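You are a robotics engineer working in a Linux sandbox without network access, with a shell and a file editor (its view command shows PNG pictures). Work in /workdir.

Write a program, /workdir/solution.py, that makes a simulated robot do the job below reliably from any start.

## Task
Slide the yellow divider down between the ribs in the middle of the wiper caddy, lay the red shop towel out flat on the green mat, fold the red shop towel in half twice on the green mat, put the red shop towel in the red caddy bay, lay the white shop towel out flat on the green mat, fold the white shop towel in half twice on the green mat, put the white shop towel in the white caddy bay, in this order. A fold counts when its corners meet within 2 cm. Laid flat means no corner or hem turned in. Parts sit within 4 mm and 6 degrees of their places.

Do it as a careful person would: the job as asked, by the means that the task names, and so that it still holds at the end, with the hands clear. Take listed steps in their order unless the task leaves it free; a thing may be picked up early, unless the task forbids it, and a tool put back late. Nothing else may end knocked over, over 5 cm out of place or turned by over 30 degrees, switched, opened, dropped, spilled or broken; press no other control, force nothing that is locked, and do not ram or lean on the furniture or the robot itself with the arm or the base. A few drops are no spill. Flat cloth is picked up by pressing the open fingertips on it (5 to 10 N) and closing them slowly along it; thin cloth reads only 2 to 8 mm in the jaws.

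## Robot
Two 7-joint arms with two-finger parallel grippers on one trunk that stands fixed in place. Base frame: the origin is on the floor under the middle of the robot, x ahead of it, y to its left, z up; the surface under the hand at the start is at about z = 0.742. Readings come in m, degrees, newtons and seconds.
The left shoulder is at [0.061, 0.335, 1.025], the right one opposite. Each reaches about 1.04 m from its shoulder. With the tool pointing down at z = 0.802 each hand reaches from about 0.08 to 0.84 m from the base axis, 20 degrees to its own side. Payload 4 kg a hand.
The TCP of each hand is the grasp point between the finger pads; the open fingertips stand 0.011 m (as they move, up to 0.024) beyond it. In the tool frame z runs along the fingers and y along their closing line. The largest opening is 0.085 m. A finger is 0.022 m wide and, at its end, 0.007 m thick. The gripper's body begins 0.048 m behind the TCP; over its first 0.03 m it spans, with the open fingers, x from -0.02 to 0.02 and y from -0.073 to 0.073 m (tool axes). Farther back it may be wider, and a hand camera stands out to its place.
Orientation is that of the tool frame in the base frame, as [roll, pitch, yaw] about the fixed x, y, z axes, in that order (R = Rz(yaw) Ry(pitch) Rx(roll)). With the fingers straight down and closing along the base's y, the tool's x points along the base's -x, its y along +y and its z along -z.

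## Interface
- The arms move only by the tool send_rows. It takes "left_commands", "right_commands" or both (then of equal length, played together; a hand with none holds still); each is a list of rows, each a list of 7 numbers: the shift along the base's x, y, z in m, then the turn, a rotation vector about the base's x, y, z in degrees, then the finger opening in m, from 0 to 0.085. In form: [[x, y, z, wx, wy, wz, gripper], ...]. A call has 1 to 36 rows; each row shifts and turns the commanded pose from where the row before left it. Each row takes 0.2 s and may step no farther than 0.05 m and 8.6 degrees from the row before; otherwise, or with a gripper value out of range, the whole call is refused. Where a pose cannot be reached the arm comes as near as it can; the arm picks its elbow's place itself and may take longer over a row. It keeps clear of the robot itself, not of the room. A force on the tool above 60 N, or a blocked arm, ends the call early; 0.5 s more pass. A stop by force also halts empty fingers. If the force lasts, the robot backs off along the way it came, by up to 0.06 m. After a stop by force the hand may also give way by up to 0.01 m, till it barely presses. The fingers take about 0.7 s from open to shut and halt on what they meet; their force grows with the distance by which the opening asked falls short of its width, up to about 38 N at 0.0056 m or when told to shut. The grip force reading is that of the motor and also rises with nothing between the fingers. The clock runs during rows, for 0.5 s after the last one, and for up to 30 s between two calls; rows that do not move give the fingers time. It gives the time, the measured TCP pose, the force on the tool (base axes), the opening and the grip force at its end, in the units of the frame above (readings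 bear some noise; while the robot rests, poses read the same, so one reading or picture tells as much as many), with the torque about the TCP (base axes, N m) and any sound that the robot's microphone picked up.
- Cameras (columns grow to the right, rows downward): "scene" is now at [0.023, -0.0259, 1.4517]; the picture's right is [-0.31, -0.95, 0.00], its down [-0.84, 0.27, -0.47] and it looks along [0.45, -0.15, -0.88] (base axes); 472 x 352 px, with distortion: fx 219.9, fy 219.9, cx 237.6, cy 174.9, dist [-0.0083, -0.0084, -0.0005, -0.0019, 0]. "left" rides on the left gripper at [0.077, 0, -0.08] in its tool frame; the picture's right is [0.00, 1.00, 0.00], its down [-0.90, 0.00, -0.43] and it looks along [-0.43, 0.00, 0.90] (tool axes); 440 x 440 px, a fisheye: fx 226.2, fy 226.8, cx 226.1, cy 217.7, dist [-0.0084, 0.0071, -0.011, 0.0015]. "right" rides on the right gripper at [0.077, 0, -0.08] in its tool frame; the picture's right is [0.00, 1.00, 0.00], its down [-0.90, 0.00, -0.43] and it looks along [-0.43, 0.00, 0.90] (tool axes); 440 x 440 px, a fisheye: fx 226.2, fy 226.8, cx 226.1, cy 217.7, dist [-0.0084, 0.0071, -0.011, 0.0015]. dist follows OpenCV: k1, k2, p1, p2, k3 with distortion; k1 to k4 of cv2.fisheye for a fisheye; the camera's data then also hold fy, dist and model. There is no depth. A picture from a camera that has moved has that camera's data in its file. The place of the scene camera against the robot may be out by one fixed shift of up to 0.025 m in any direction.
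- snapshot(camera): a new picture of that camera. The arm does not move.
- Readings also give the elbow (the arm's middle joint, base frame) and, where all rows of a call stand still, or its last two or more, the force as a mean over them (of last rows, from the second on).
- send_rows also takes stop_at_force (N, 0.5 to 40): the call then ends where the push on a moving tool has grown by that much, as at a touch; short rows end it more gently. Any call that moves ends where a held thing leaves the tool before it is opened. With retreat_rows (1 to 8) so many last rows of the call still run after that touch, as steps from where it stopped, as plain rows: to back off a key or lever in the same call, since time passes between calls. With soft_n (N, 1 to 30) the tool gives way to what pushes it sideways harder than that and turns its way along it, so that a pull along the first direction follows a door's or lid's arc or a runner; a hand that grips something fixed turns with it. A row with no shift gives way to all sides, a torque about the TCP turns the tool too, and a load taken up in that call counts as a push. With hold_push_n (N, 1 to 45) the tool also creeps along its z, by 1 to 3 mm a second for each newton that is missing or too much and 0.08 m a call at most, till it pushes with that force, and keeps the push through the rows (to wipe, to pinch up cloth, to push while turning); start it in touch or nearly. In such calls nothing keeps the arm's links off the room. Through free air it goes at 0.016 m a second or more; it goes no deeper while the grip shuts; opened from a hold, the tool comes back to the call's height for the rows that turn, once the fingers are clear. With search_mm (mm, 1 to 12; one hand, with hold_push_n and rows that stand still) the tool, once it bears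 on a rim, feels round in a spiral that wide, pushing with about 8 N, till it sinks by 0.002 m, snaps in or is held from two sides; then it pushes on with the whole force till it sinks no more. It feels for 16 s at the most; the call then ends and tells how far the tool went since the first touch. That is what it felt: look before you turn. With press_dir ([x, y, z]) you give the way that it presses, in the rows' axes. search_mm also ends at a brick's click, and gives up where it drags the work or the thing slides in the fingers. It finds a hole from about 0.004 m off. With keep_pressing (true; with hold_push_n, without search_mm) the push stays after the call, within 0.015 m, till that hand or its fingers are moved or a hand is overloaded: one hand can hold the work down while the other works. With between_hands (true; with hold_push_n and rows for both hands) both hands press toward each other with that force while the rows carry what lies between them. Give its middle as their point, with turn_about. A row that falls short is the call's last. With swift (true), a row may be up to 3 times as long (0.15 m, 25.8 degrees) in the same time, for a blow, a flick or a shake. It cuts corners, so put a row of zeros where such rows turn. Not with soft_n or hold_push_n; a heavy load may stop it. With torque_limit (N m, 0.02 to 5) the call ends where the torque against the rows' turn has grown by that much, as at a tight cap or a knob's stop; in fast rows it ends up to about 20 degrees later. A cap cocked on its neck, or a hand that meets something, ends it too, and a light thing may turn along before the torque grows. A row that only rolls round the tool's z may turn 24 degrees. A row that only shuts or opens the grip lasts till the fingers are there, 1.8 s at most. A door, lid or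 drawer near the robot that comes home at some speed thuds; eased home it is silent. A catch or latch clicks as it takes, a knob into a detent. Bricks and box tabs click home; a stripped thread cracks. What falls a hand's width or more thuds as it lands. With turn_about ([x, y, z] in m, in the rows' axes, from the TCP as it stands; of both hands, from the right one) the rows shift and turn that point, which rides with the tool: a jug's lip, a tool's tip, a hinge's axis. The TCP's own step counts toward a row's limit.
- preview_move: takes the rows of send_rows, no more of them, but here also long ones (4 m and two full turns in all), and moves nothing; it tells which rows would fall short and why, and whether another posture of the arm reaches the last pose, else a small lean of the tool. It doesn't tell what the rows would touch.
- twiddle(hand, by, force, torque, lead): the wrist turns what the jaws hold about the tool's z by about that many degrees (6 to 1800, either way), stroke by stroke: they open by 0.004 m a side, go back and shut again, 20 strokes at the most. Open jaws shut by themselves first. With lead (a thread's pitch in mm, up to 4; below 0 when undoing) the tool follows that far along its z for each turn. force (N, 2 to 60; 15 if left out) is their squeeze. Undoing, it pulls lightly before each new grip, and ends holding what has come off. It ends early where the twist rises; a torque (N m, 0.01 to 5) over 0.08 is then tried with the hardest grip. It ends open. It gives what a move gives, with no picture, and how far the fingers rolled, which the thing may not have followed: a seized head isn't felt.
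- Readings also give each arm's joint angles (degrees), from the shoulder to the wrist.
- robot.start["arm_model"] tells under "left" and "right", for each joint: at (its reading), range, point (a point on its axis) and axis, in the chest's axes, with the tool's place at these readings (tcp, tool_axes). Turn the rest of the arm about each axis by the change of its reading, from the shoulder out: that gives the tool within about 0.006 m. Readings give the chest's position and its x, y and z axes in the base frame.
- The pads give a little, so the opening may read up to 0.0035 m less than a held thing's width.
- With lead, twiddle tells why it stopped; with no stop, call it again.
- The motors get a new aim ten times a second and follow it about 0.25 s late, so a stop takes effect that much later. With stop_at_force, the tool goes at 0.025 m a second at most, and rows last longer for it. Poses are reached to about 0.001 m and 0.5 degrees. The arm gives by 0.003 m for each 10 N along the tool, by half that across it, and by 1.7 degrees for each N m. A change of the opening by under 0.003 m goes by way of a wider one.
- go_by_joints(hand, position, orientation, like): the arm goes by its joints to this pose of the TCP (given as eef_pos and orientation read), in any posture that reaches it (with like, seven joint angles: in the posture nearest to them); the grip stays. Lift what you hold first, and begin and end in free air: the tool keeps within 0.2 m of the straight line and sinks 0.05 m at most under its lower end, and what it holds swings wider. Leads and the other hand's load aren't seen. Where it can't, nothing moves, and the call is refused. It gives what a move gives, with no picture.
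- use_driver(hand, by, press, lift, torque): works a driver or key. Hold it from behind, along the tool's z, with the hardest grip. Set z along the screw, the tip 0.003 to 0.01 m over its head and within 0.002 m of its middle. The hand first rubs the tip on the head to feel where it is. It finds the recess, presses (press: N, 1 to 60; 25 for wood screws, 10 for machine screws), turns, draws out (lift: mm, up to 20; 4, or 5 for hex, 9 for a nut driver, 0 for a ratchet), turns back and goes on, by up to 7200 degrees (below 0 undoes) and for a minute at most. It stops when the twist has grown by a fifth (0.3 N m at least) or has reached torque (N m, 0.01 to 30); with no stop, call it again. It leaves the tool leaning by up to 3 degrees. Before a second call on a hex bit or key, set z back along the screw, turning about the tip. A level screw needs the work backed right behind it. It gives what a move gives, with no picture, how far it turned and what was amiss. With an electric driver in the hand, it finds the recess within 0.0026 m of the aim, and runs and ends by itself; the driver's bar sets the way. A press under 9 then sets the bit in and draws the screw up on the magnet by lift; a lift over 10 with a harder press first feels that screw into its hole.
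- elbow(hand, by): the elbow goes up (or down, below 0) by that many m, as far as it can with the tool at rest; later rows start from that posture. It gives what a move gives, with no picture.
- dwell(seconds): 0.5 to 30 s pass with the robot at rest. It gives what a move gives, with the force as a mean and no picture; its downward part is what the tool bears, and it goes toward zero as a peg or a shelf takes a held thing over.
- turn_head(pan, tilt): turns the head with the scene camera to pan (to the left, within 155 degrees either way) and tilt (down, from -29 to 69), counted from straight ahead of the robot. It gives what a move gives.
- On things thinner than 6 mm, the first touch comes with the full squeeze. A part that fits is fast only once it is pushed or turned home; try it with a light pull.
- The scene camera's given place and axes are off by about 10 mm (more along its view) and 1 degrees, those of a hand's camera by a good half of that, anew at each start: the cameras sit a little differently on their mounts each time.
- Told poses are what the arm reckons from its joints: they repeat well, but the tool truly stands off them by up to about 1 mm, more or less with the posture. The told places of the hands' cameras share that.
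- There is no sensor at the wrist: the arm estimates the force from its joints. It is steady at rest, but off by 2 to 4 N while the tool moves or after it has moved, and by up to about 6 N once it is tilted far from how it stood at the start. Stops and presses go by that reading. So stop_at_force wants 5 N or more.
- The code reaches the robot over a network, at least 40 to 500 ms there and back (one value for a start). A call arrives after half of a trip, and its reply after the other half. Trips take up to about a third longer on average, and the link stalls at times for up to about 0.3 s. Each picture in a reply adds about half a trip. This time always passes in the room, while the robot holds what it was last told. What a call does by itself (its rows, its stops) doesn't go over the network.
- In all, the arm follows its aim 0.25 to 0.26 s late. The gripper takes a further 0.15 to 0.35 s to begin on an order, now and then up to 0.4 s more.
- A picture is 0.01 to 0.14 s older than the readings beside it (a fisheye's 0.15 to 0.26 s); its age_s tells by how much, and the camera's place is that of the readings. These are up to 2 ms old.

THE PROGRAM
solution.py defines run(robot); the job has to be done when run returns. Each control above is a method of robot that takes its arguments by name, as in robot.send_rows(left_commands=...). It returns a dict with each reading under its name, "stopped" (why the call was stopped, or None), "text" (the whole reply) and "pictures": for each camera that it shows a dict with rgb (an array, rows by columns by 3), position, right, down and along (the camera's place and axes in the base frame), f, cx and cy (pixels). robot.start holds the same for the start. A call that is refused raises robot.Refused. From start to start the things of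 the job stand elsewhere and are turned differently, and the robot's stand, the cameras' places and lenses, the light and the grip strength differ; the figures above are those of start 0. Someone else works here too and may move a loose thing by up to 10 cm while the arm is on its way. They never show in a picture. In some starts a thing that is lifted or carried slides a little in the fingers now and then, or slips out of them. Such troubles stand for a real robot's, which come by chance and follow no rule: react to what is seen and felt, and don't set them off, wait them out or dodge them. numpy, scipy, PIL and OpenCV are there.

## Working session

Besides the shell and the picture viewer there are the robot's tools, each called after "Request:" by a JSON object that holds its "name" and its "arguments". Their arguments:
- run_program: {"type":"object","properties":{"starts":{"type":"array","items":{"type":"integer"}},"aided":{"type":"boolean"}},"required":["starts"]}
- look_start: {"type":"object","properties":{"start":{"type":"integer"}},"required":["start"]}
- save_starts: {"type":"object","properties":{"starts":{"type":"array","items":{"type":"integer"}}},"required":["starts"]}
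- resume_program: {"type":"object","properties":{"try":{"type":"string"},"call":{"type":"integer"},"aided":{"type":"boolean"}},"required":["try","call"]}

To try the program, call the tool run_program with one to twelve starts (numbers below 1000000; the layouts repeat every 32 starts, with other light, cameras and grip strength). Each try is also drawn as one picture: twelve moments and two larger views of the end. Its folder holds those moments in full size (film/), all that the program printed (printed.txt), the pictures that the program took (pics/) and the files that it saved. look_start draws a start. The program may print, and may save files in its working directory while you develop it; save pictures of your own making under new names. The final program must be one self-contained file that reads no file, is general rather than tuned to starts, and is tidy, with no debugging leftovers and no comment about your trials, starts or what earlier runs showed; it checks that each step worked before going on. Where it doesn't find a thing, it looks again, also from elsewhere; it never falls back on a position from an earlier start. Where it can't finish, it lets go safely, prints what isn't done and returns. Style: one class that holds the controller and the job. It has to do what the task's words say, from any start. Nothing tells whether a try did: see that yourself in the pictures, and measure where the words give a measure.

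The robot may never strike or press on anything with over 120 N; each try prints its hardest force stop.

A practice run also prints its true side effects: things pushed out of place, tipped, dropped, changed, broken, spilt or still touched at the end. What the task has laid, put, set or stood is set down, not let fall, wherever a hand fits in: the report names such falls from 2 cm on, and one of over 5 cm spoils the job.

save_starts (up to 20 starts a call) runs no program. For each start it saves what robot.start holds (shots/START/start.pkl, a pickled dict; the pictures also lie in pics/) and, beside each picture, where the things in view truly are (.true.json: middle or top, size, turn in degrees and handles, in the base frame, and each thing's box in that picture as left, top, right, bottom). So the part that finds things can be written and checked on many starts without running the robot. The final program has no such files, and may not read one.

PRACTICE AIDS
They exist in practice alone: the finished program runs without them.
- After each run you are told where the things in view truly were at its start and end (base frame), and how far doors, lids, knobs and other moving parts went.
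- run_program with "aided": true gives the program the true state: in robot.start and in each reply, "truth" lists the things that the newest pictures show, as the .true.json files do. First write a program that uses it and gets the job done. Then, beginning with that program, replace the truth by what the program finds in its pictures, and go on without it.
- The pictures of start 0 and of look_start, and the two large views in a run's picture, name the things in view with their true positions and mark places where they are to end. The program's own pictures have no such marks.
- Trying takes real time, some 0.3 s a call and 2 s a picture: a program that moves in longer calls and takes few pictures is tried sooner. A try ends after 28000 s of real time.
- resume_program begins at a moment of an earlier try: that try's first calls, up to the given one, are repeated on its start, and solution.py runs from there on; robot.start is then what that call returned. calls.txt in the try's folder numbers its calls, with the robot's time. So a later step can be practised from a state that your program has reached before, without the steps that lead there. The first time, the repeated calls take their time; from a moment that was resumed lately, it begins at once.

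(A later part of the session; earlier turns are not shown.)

View /workdir/pics/m.png

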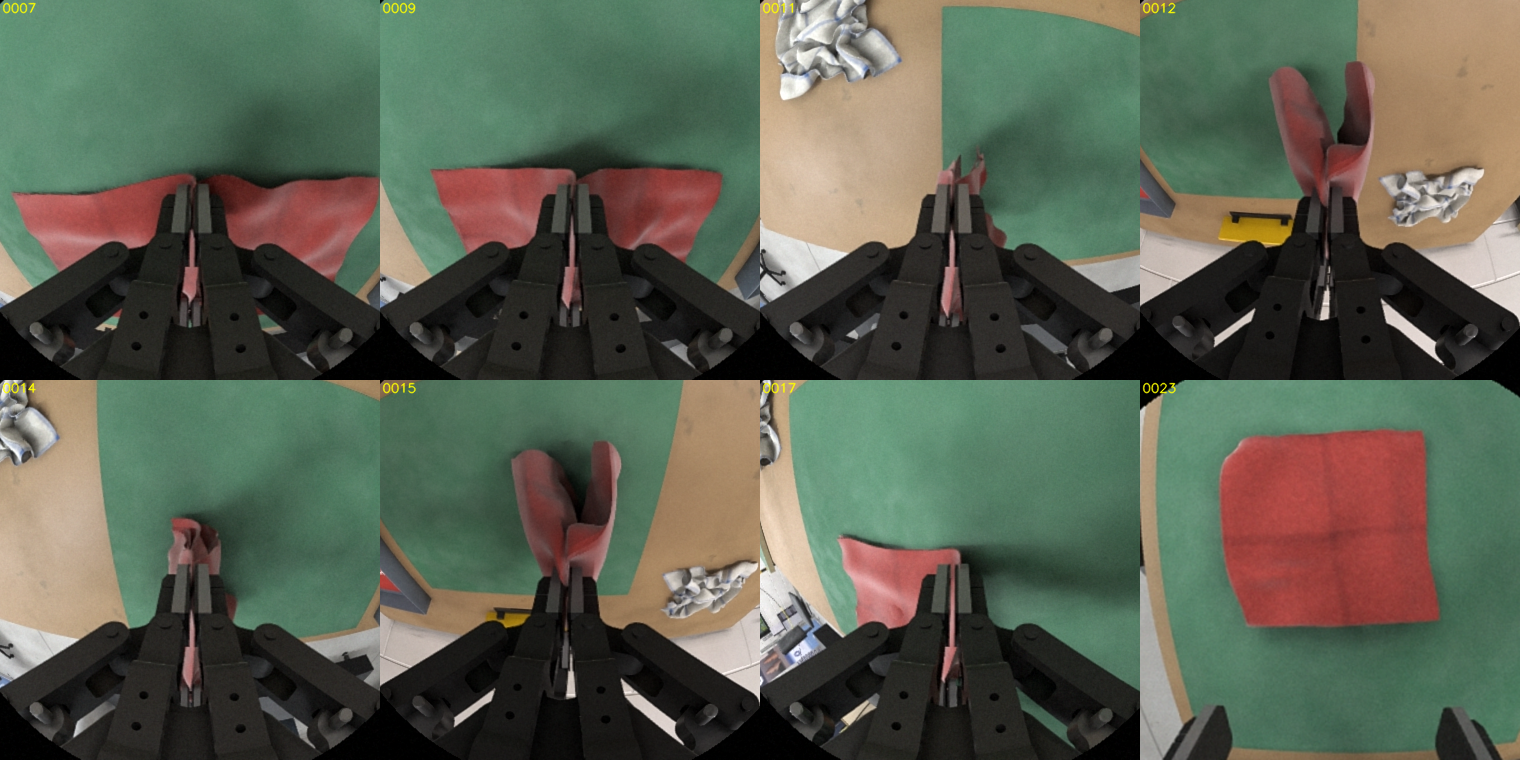

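```bash
cd /workdir && wc -l src/*.py && cat src/00_head.py src/10_motion.py
```

```text
   84 src/00_head.py
  172 src/10_motion.py
  153 src/20_camera.py
   90 src/30_mat.py
  100 src/40_divider.py
  158 src/41_divider.py
   86 src/50_towel.py
  289 src/60_spread.py
  110 src/70_fold.py
 1242 total
"""Fits the divider into the wiper caddy, then spreads, folds and stows both shop towels."""
import itertools

import cv2
import numpy as np
from scipy.ndimage import gaussian_filter1d
from scipy.optimize import least_squares
from scipy.spatial.transform import Rotation

HANDS = ("left", "right")
SIDE = {"left": 1.0, "right": -1.0}
OTHER = {"left": "right", "right": "left"}

# The robot (m). A pose is [x, y, z, yaw, lean x, lean y, opening]: the yaw turns the hand that
# points straight down, and the lean (degrees) tips its wrist toward +x or +y.
SHOULDER = np.array([0.06, 0.33, 1.025])
WRIST_TO_TCP = 0.31
WRIST_RANGE = (0.275, 0.718)
POINTING_DOWN = Rotation.from_euler("xyz", [180, 0, 180], degrees=True)
PARKED_JOINTS = [-30.0, 21.0, 0.0, 87.0, 0.0, 72.0, 120.0]
OPEN = 0.085
FINGERTIP = 0.024
FINGER_WIDTH = 0.022

# The things (m).
MAT_Z = 0.742
TABLE_Z = MAT_Z - 0.002
TRAVEL_Z = MAT_Z + 0.13
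MAT_SIZE = np.array([0.365, 0.4])
TOWEL_SIDE = 0.298
TOUCH_Z = MAT_Z + FINGERTIP + 0.003
PINCH_GAP = 0.045
TAIL = 0.014
LANDING = (30.0, 0.004)
FOLD_PUSH = 8.0
END_GAP = 0.045
END_BEYOND = 0.006
END_LEAN = 1.3
END_PUSH = 11.0
END_ASIDE = 0.068
END_DRIFT = 1.1
END_APEX = 0.085
END_TILT = 35.0
END_AIM = (0.006, 0.0)
CORNER_PUSH = 11.0
CORNER_GAP = 0.05
CORNER_LEAN = 2.5
CORNER_TILT = 30.0
SQUEEZE_STEP = 0.005
DIVIDER_SIZE = np.array([0.194, 0.006, 0.06])
DIVIDER_CORNERS = np.array(list(itertools.product((-0.5, 0.5), repeat=3))) * DIVIDER_SIZE
# How freely a fit shifts (m) and turns (degrees) the divider on its length, thickness and height.
STANDING = np.array([0.03, 0.03, 0.0003, 0.2, 0.2, 10.0])
LYING = np.array([0.03, 0.001, 0.03, 0.3, 10.0, 0.3])
HELD = np.array([0.02, 0.003, 0.0001, 0.1, 0.05, 1.0])
SEATED = np.array([0.003, 0.0005, 0.02, 0.1, 3.0, 0.1])
CADDY_FLOOR_Z = TABLE_Z + 0.004
CADDY_RIM_Z = TABLE_Z + 0.045
SEATED_Z = CADDY_FLOOR_Z + DIVIDER_SIZE[2] / 2
CADDY_SIZE = np.array([0.4, 0.204])
BAY_OFFSET = 0.1
LABEL_SIZE = np.array([0.165, 0.17])

# Colours as log(R/G) and log(B/G), counted from the table top's.
TABLE_TINT = np.array([0.2, -0.28])
TINTS = (("table", (0.0, 0.0)), ("green", (-0.57, 0.04)), ("red", (0.5, 0.22)),
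         ("white", (-0.18, 0.26)), ("yellow", (0.03, -0.8)), ("yellow", (-0.17, -0.27)))


class TowelJob:
    """Moves the two arms, reads their cameras and does the job step by step.

    A step that goes wrong raises RuntimeError; the caller makes the hands safe and tries again.
    """

    def __init__(self, robot):
        self.robot = robot
        self.now = robot.start
        self.aim = {hand: self.measured(hand, 0.0, OPEN) for hand in HANDS}
        self.mount_error = {hand: np.zeros(6) for hand in HANDS}
        self.survey = []
        self.mat = None
        self.caddy = None

    # ------------------------------------------------------------------ poses

    @staticmethod
    def rotation(pose):
        lean = Rotation.from_rotvec([-pose[5], pose[4], 0.0], degrees=True)
        return lean * Rotation.from_euler("z", pose[3], degrees=True) * POINTING_DOWN

    @staticmethod
    def unit(degrees):
        return np.array([np.cos(np.radians(degrees)), np.sin(np.radians(degrees))])

    @staticmethod
    def bearing(vector):
        return float(np.degrees(np.arctan2(vector[1], vector[0])))

    @staticmethod
    def nearest_turn(angle, to, period=360.0):
        return angle + period * np.round((to - angle) / period)

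    @staticmethod
    def altered(pose, by=(0.0, 0.0, 0.0), z=None, gap=None):
        pose = np.array(pose, float)
        pose[:len(by)] += by
        if z is not None:
            pose[2] = z
        if gap is not None:
            pose[6] = gap
        return pose

    def pose_of(self, at, rotation, near_yaw, gap):
        up = -rotation.apply([0.0, 0.0, 1.0])
        lean = np.degrees(np.arccos(np.clip(up[2], -1, 1))) * up[:2] / (np.hypot(*up[:2]) + 1e-12)
        pose = np.r_[at, 0.0, lean, gap]
        yaw = (self.rotation(pose).inv() * rotation).as_rotvec(degrees=True)[2]
        pose[3] = self.nearest_turn(-yaw, near_yaw)
        return pose

    def measured(self, hand, near_yaw=None, gap=None):
        rotation = Rotation.from_euler("xyz", self.now[hand + "_orientation"], degrees=True)
        if near_yaw is None:
            near_yaw, gap = self.aim[hand][3], self.aim[hand][6]
        return self.pose_of(self.now[hand + "_eef_pos"], rotation, near_yaw, gap)

    def shortfall(self, hand, pose):
        """The shift that brings the wrist of this pose into the range that the arm serves."""
        arm = pose[:3] - self.rotation(pose).apply([0.0, 0.0, WRIST_TO_TCP]) - SHOULDER * [1.0, SIDE[hand], 1.0]
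        length = np.linalg.norm(arm)
        return arm * (np.clip(length, *WRIST_RANGE) / length - 1.0)

    def overreach(self, hand, pose):
        return np.linalg.norm(self.shortfall(hand, pose))

    def within_reach(self, hand, pose):
        shift = self.shortfall(hand, pose)
        return self.altered(pose, by=shift * max(1.0 - 0.006 / (np.linalg.norm(shift) + 1e-9), 0.0))

    def reach(self, hand, at, yaw, gap, lean=(0.0, 0.0), pivot=FINGERTIP):
        """An upright hand at `at`, leaned as far as it takes about a point `pivot` below its TCP."""
        inward = SHOULDER[:2] * [1.0, SIDE[hand]] - np.asarray(at[:2])
        inward /= np.linalg.norm(inward)
        poses = []
        for more in sorted(range(-20, 46), key=abs):
            pose = np.r_[at, yaw, lean + more * inward, gap]
            pose[:3] -= self.rotation(pose).apply([0.0, 0.0, pivot]) + [0.0, 0.0, pivot]
            if not self.overreach(hand, pose):
                return pose
            poses.append(pose)
        return min(poses, key=lambda pose: self.overreach(hand, pose))

    def gap(self, hand):
        return self.now[hand + "_finger_gap"]

    def force(self, hand):
        return np.array(self.now[hand + "_wrist_force"])

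    # ------------------------------------------------------------------ moving

    def plan(self, legs):
        """Cuts legs into rows of poses. A leg holds a pose for each hand that moves, and may hold
        `step` (m a row), `rows` (the least number) and `ramp` (the opening changes gradually)."""
        hands = [hand for hand in HANDS if any(hand in leg for leg in legs)]
        tracks = {hand: [self.aim[hand]] for hand in hands}
        for leg in legs:
            ends = {hand: (tracks[hand][-1], leg.get(hand, tracks[hand][-1])) for hand in hands}
            count = leg.get("rows", 1)
            for start, end in ends.values():
                turn = abs(end[3] - start[3]) + np.linalg.norm(end[4:6] - start[4:6])
                count = max(count, np.linalg.norm(end[:3] - start[:3]) / leg.get("step", 0.042),
                            turn / 8.2)
            count = int(np.ceil(count))
            for hand, (start, end) in ends.items():
                for pose in np.linspace(start, end, count + 1)[1:]:
                    pose = self.within_reach(hand, pose) if hand in leg else pose
                    tracks[hand].append(pose if leg.get("ramp") else self.altered(pose, gap=end[6]))
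        return tracks

    def rows_of(self, track):
        return [[*map(float, end[:3] - start[:3]),
                 *map(float, (self.rotation(end) * self.rotation(start).inv()).as_rotvec(degrees=True)),
                 float(np.clip(end[6], 0.0, OPEN))] for start, end in zip(track, track[1:])]

    def attempt(self, *legs, **options):
        """Plays the legs, and tells whether they were played to their end."""
        tracks = self.plan(legs)
        for first in range(0, len(next(iter(tracks.values()))) - 1, 36):
            parts = {hand: track[first:first + 37] for hand, track in tracks.items()}
            rows = {hand + "_commands": self.rows_of(part) for hand, part in parts.items()}
            self.now = self.robot.send_rows(**rows, **options)
            cut = bool(self.now["stopped"]) or "out of reach" in self.now["text"]
            for hand, part in parts.items():
                self.follow(hand, part, cut, "hold_push_n" in options)
            if cut:
                return False
        return True

    def follow(self, hand, track, cut, pushed):
        """Keeps the aim in step with the robot's own commanded pose."""
        if cut:
            here = np.array(self.now[hand + "_eef_pos"])
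            rotation = Rotation.from_euler("xyz", self.now[hand + "_orientation"], degrees=True)
            reached = min(track, key=lambda pose: np.linalg.norm(pose[:3] - here)
                          + 0.1 * (self.rotation(pose) * rotation.inv()).magnitude())
            self.aim[hand] = self.measured(hand, reached[3], reached[6])
            return
        self.aim[hand] = track[-1].copy()
        actual = self.measured(hand)
        if pushed:
            self.aim[hand][2] = actual[2] - 0.0008 * self.force(hand)[2]
        elif np.linalg.norm(self.force(hand)) < 3.5:
            if np.linalg.norm(actual[:3] - self.aim[hand][:3]) > 0.002:
                self.aim[hand][:3] = actual[:3]
            if np.linalg.norm(actual[3:6] - self.aim[hand][3:6]) > 0.8:
                self.aim[hand][3:6] = actual[3:6]

    def move(self, *legs, **options):
        if not self.attempt(*legs, **options):
            raise RuntimeError(self.now["stopped"] or "a pose was out of reach")

    def parking(self, hand):
        """A pose out of the other arm's way."""
        return self.reach(hand, [0.45, 0.55 * SIDE[hand], MAT_Z + 0.27], 90.0 * SIDE[hand], OPEN)

    def unwind(self, hand):
        """Parks the hand by way of its joints, which brings the arm into its roomiest posture."""
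        pose = self.parking(hand)
        orientation = self.rotation(pose).as_euler("xyz", degrees=True)
        try:
            self.now = self.robot.go_by_joints(hand=hand, position=pose[:3].tolist(),
                                               orientation=orientation.tolist(), like=PARKED_JOINTS)
        except self.robot.Refused:
            return
        self.aim[hand] = self.measured(hand, pose[3], self.aim[hand][6])

    def fly(self, settle=0, **goals):
        """Takes empty hands to their goals, rising clear of the things on the table first."""
        for last in (False, True):
            low = [hand for hand in goals if self.aim[hand][2] < TRAVEL_Z - 0.01]
            legs = [{hand: self.altered(self.aim[hand], z=TRAVEL_Z) for hand in low}] if low else []
            legs.append({hand: self.altered(goal, z=max(goal[2], TRAVEL_Z)) for hand, goal in goals.items()})
            if any(goal[2] < TRAVEL_Z for goal in goals.values()):
                legs.append({**goals, "step": 0.03})
            if settle:
                legs.append({**goals, "rows": settle})
            if self.attempt(*legs):
                return
            if last or self.now["stopped"]:
                raise RuntimeError(self.now["stopped"] or "a pose was out of reach")
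            self.attempt({hand: self.altered(self.aim[hand], z=max(self.aim[hand][2], TRAVEL_Z + 0.08))
                          for hand in goals})
            for hand in goals:
                self.unwind(hand)
```

```bash
cd /workdir && cat src/20_camera.py src/30_mat.py
```

```text
    # ------------------------------------------------------------------ cameras

    def shoot(self, camera):
        return self.view_of(camera, self.robot.snapshot(camera=camera)["pictures"][camera])

    def view_of(self, camera, picture):
        """A picture with its camera's place, the pixels that show the room, and their tints."""
        view = dict(picture, camera=camera,
                    axes=np.array([picture["right"], picture["down"], picture["along"]], float))
        rgb = cv2.GaussianBlur(np.asarray(picture["rgb"], np.float32), (0, 0), 0.7)
        rows, columns = np.indices(rgb.shape[:2])
        free = np.ones(rgb.shape[:2], bool)
        if camera != "scene":
            aside, gap = np.abs(columns - picture["cx"]), self.gap(camera)
            free = (rows < 243) | ((aside < max(1300 * gap - 50, 600 * gap - 8)) & (rows < 345))
            free |= (aside > 48 + 950 * gap) & (rows < 285)
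            free &= np.hypot(columns - picture["cx"], rows - picture["cy"]) < 240
        free[:2], free[-2:], free[:, :2], free[:, -2:] = False, False, False, False
        view["image"], view["free"] = rgb, free
        view["table"] = self.table_colour(view)
        return view

    @staticmethod
    def tint(rgb):
        logs = np.log(np.maximum(rgb, 0.0) + 3.0)
        return logs[..., [0, 2]] - logs[..., [1]]

    def table_colour(self, view):
        """The table top's colour in this picture, the reference for all other colours."""
        rgb = view["image"][view["free"] & (view["image"][..., 1] > 50)]
        tints, centre = self.tint(rgb), TABLE_TINT
        for radius in (0.2, 0.12, 0.08):
            near = np.linalg.norm(tints - centre, axis=1) < radius
            if near.sum() < 200:
                return 130.0 * np.exp([centre[0], 0.0, centre[1]])
            centre = np.median(tints[near], axis=0)
        return np.median(rgb[near], axis=0)

    def placed(self, view, error=None):
        """The camera's place and axes, with the error of its mount taken out."""
        if error is None:
            error = self.mount_error.get(view["camera"], np.zeros(6))
        return (view["position"] + error[:3] @ view["axes"],
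                Rotation.from_rotvec(error[3:]).as_matrix() @ view["axes"])

    def project(self, view, points):
        position, axes = self.placed(view)
        x, y, z = np.moveaxis((np.asarray(points, float) - position) @ axes.T, -1, 0)
        k = view["dist"]
        if view["model"] == "fisheye":
            radius = np.hypot(x, y) + 1e-12
            angle = np.arctan2(radius, z)
            scale = angle * np.polyval([k[3], k[2], k[1], k[0], 1.0], angle ** 2) / radius
        else:
            z = np.maximum(z, 1e-6)
            scale = np.polyval([k[1], k[0], 1.0], np.minimum((x * x + y * y) / z ** 2, 2.5)) / z
        return np.stack([view["cx"] + view["f"] * x * scale, view["cy"] + view["fy"] * y * scale], -1)

    def rays(self, view, pixels, error=None):
        """The place of a hand's camera and the directions in which it sees these pixels."""
        position, axes = self.placed(view, error)
        offset = (np.asarray(pixels, float) - [view["cx"], view["cy"]]) / [view["f"], view["fy"]]
        radius = np.linalg.norm(offset, axis=-1, keepdims=True) + 1e-12
        angle, k = radius, view["dist"]
        for _ in range(5):
            angle = radius / np.polyval([k[3], k[2], k[1], k[0], 1.0], angle ** 2)
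        return position, np.concatenate([offset / radius * np.sin(angle), np.cos(angle)], -1) @ axes

    def on_level(self, view, pixels, z, error=None):
        position, directions = self.rays(view, pixels, error)
        return position[:2] + directions[..., :2] * (z - position[2]) / directions[..., 2:]

    @staticmethod
    def read(view, pixels):
        """Colours (over the table's) at a 2D array of pixels, and where they show the room."""
        u, v = np.moveaxis(pixels.astype(np.float32), -1, 0)
        rgb = cv2.remap(view["image"], u, v, cv2.INTER_LINEAR)
        seen = cv2.remap(view["free"].astype(np.uint8), u, v, cv2.INTER_NEAREST) > 0
        return rgb * (130.0 / view["table"]), seen

    def sample(self, view, points):
        return self.read(view, self.project(view, points))

    def top_view(self, view, centre, half, z, cell):
        """The picture as a map of the level z: its colours, what is seen, and the cells' places."""
        steps = np.arange(-half, half, cell)
        places = np.stack(np.meshgrid(centre[0] + steps, centre[1] + steps, indexing="ij"), -1)
        rgb, seen = self.sample(view, np.dstack([places, np.full(places.shape[:2], z)]))
        return rgb, seen, places

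    def mask_of(self, rgb, colour):
        tints = self.tint(rgb)
        nearest = np.argmin([np.linalg.norm(tints - tint, axis=-1) for _, tint in TINTS], axis=0)
        return np.array([name == colour for name, _ in TINTS])[nearest] & (rgb.max(axis=-1) > 40)

    @staticmethod
    def patches(mask, least=1):
        """The connected parts of a mask with their holes filled, the largest first."""
        contours, _ = cv2.findContours(mask.astype(np.uint8), cv2.RETR_EXTERNAL, cv2.CHAIN_APPROX_NONE)
        contours = sorted((c for c in contours if cv2.contourArea(c) >= least),
                          key=cv2.contourArea, reverse=True)
        return [cv2.drawContours(np.zeros(mask.shape, np.uint8), [c], -1, 1, -1) > 0 for c in contours]

    def box_of(self, points, near_turn=0.0):
        """Middle, size and turn of the least rectangle round the points, turned about as given."""
        _, _, turn = cv2.minAreaRect(np.asarray(points, np.float32) * 1000)
        turn = self.nearest_turn(turn, near_turn, 90.0)
        axes = np.array([self.unit(turn), self.unit(turn + 90)])
        low, high = (points @ axes.T).min(axis=0), (points @ axes.T).max(axis=0)
        return (low + high) / 2 @ axes, high - low, turn

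    def sharpen(self, view, pixels, across):
        """Moves pixels along `across` onto the edge there. Gives those that lie on a clear edge,
        and the colours beyond it."""
        across = across / (np.linalg.norm(across, axis=1, keepdims=True) + 1e-12)
        offsets = np.linspace(-4.0, 4.0, 33)
        rgb, seen = self.read(view, pixels[:, None] + offsets[:, None] * across[:, None])
        near, far = rgb[:, :4].mean(axis=1), rgb[:, -4:].mean(axis=1)
        contrast = np.linalg.norm(far - near, axis=1)
        clear = seen.all(axis=1) & (contrast > 25)
        share = np.einsum("ijk,ik->ij", rgb - near[:, None], far - near)[clear] / contrast[clear, None] ** 2
        crossing = [np.interp(0.5, np.maximum.accumulate(row), offsets) for row in share]
        return pixels[clear] + np.reshape(crossing, (-1, 1)) * across[clear], far[clear]

    def border(self, view, mask, every=1):
        """The pixels on the outer border of a mask of the picture, and the colours beyond them."""
        contours, _ = cv2.findContours(mask.astype(np.uint8), cv2.RETR_EXTERNAL, cv2.CHAIN_APPROX_NONE)
        pixels = [contour[::every, 0] for contour in contours if len(contour) > 12]
        if not pixels:
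            return np.zeros((0, 2)), np.zeros((0, 3))
        u, v = np.vstack(pixels).T
        down, right = np.gradient(cv2.GaussianBlur(mask.astype(np.float32), (0, 0), 2.0))
        return self.sharpen(view, np.stack([u, v], -1).astype(float), -np.stack([right[v, u], down[v, u]], -1))

    def coloured(self, view, colour):
        """The mask of the picture's pixels that have this colour."""
        return self.mask_of(view["image"] * (130.0 / view["table"]), colour) & view["free"]

    def outside_box(self, points, box, size):
        """How far level points lie outside a rectangle (x, y, turn); below 0 inside it."""
        axes = np.array([self.unit(box[2]), self.unit(box[2] + 90)])
        return (np.abs((points - box[:2]) @ axes.T) - np.asarray(size) / 2).max(axis=-1)

    def looking_at(self, hand, target, height, yaw=None):
        """The pose whose camera stands `height` above the mat's level, over the target."""
        yaw = 90.0 * SIDE[hand] if yaw is None else yaw
        at = np.asarray(target[:2]) + (0.077 - 0.03 * height) * self.unit(yaw)
        return self.reach(hand, [*at, MAT_Z + height - 0.08], yaw, OPEN, pivot=height - 0.08)

    def look(self, hand, pose):
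        self.fly(settle=2, **{hand: pose, OTHER[hand]: self.parking(OTHER[hand])})
        return self.shoot(hand)

    # ------------------------------------------------------------------ the mat

    def mat_in(self, view):
        """Middle and turn of the green patch that best matches the mat, or None."""
        cell = 0.005
        rgb, seen, places = self.top_view(view, (0.6, 0.0), 0.7, MAT_Z, cell)
        table = self.mask_of(rgb, "table") & seen
        for patch in self.patches(self.mask_of(rgb, "green") & seen, 0.4 * MAT_SIZE.prod() / cell ** 2):
            middle, size, turn = self.box_of(places[patch])
            rim = (cv2.dilate(patch.astype(np.uint8), np.ones((7, 7))) > 0) & ~patch & seen
            if np.abs(size - MAT_SIZE).max() < 0.05 and table[rim].mean() > 0.4:
                return np.r_[middle, turn]
        return None

    def find_mat(self):
        for camera in ("scene", "right", "left"):
            self.mat = self.mat_in(self.view_of(camera, self.robot.start["pictures"][camera]))
            if self.mat is not None:
                return
        for hand, y in itertools.product(("right", "left"), (0.1, -0.05, 0.3)):
            self.fly(**{hand: self.looking_at(hand, (0.52, y * SIDE[hand]), 0.42),
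                        OTHER[hand]: self.parking(OTHER[hand])})
            for camera in (hand, "scene"):
                self.mat = self.mat_in(self.shoot(camera))
                if self.mat is not None:
                    return
        raise RuntimeError("the green mat was not found")

    def on_mat(self, ahead, left):
        return self.mat[:2] + ahead * self.unit(self.mat[2]) + left * self.unit(self.mat[2] + 90)

    def search(self, finder, name, views=()):
        """What `finder` finds in these views or, failing that, in new ones from all round the mat."""
        for view in views:
            found = finder(view)
            if found is not None:
                return found
        for hand, ahead, aside, yaw in (("right", 0.05, 0.0, 0), ("right", 0.05, 0.3, 90),
                                        ("left", 0.05, 0.3, 90), ("right", 0.2, 0.1, 90),
                                        ("left", 0.2, 0.1, 90), ("left", -0.05, 0.0, 0)):
            pose = self.looking_at(hand, self.on_mat(ahead, aside * SIDE[hand]), 0.38, yaw * SIDE[hand])
            found = finder(self.look(hand, pose))
            if found is not None:
                return found
        raise RuntimeError(f"the {name} was not found")

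    def look_down_on(self, place, height, finder, name):
        """Looks from above at a thing thought to be there, and follows it if it is elsewhere."""
        for _ in range(3):
            hand = "right" if place[1] < self.mat[1] + 0.15 else "left"
            view = self.look(hand, self.looking_at(hand, place, height))
            found = self.search(finder, name, [view])
            seen_at = np.atleast_2d(found[0] if isinstance(found, tuple) else found)[:, :2].mean(axis=0)
            if np.linalg.norm(seen_at - place[:2]) < 0.17 * height:
                break
            place = seen_at
        return view, found

    def calibrate(self, hand):
        """Finds how the hand's camera sits on its mount, from several views of the mat's edges."""
        views = []
        for yaw, height, ahead, aside in ((0, 0.33, -0.03, 0.03), (170, 0.3, -0.02, 0.05),
                                          (130, 0.22, -0.1, 0.12), (90, 0.33, 0.0, 0.03)):
            pose = self.looking_at(hand, self.on_mat(ahead, aside * SIDE[hand]), height, yaw * SIDE[hand])
            views.append(self.look(hand, pose))
            if len(views) == 1 and self.mat_in(views[0]) is not None:
                self.mat = self.mat_in(views[0])
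        self.fit_mount(hand, views)
        self.survey += views

    def fit_mount(self, hand, views):
        edges = []
        for view in views:
            pixels, beyond = self.border(view, self.coloured(view, "green"), every=6)
            edges.append(pixels[self.mask_of(beyond, "table")])

        def off_edge(guess):
            points = [self.on_level(view, pixels, MAT_Z, guess[:6]) for view, pixels in zip(views, edges)]
            return self.outside_box(np.vstack(points), guess[6:9], guess[9:])

        guess = np.r_[self.mount_error[hand], self.mat, MAT_SIZE]
        for span in (0.04, 0.004):
            near = np.abs(off_edge(guess)) < span
            if near.sum() < 150:
                raise RuntimeError("too little of the mat's edge was seen")
            fit = least_squares(lambda x: 1000 * np.r_[off_edge(x)[near], 0.05 * x[:3], 0.03 * x[3:6],
                                                       3.0 * (x[9:] - MAT_SIZE)],
                                guess, loss="soft_l1", f_scale=0.4, x_scale="jac")
            guess = fit.x
        self.mount_error[hand], self.mat = guess[:6], guess[6:9]
```

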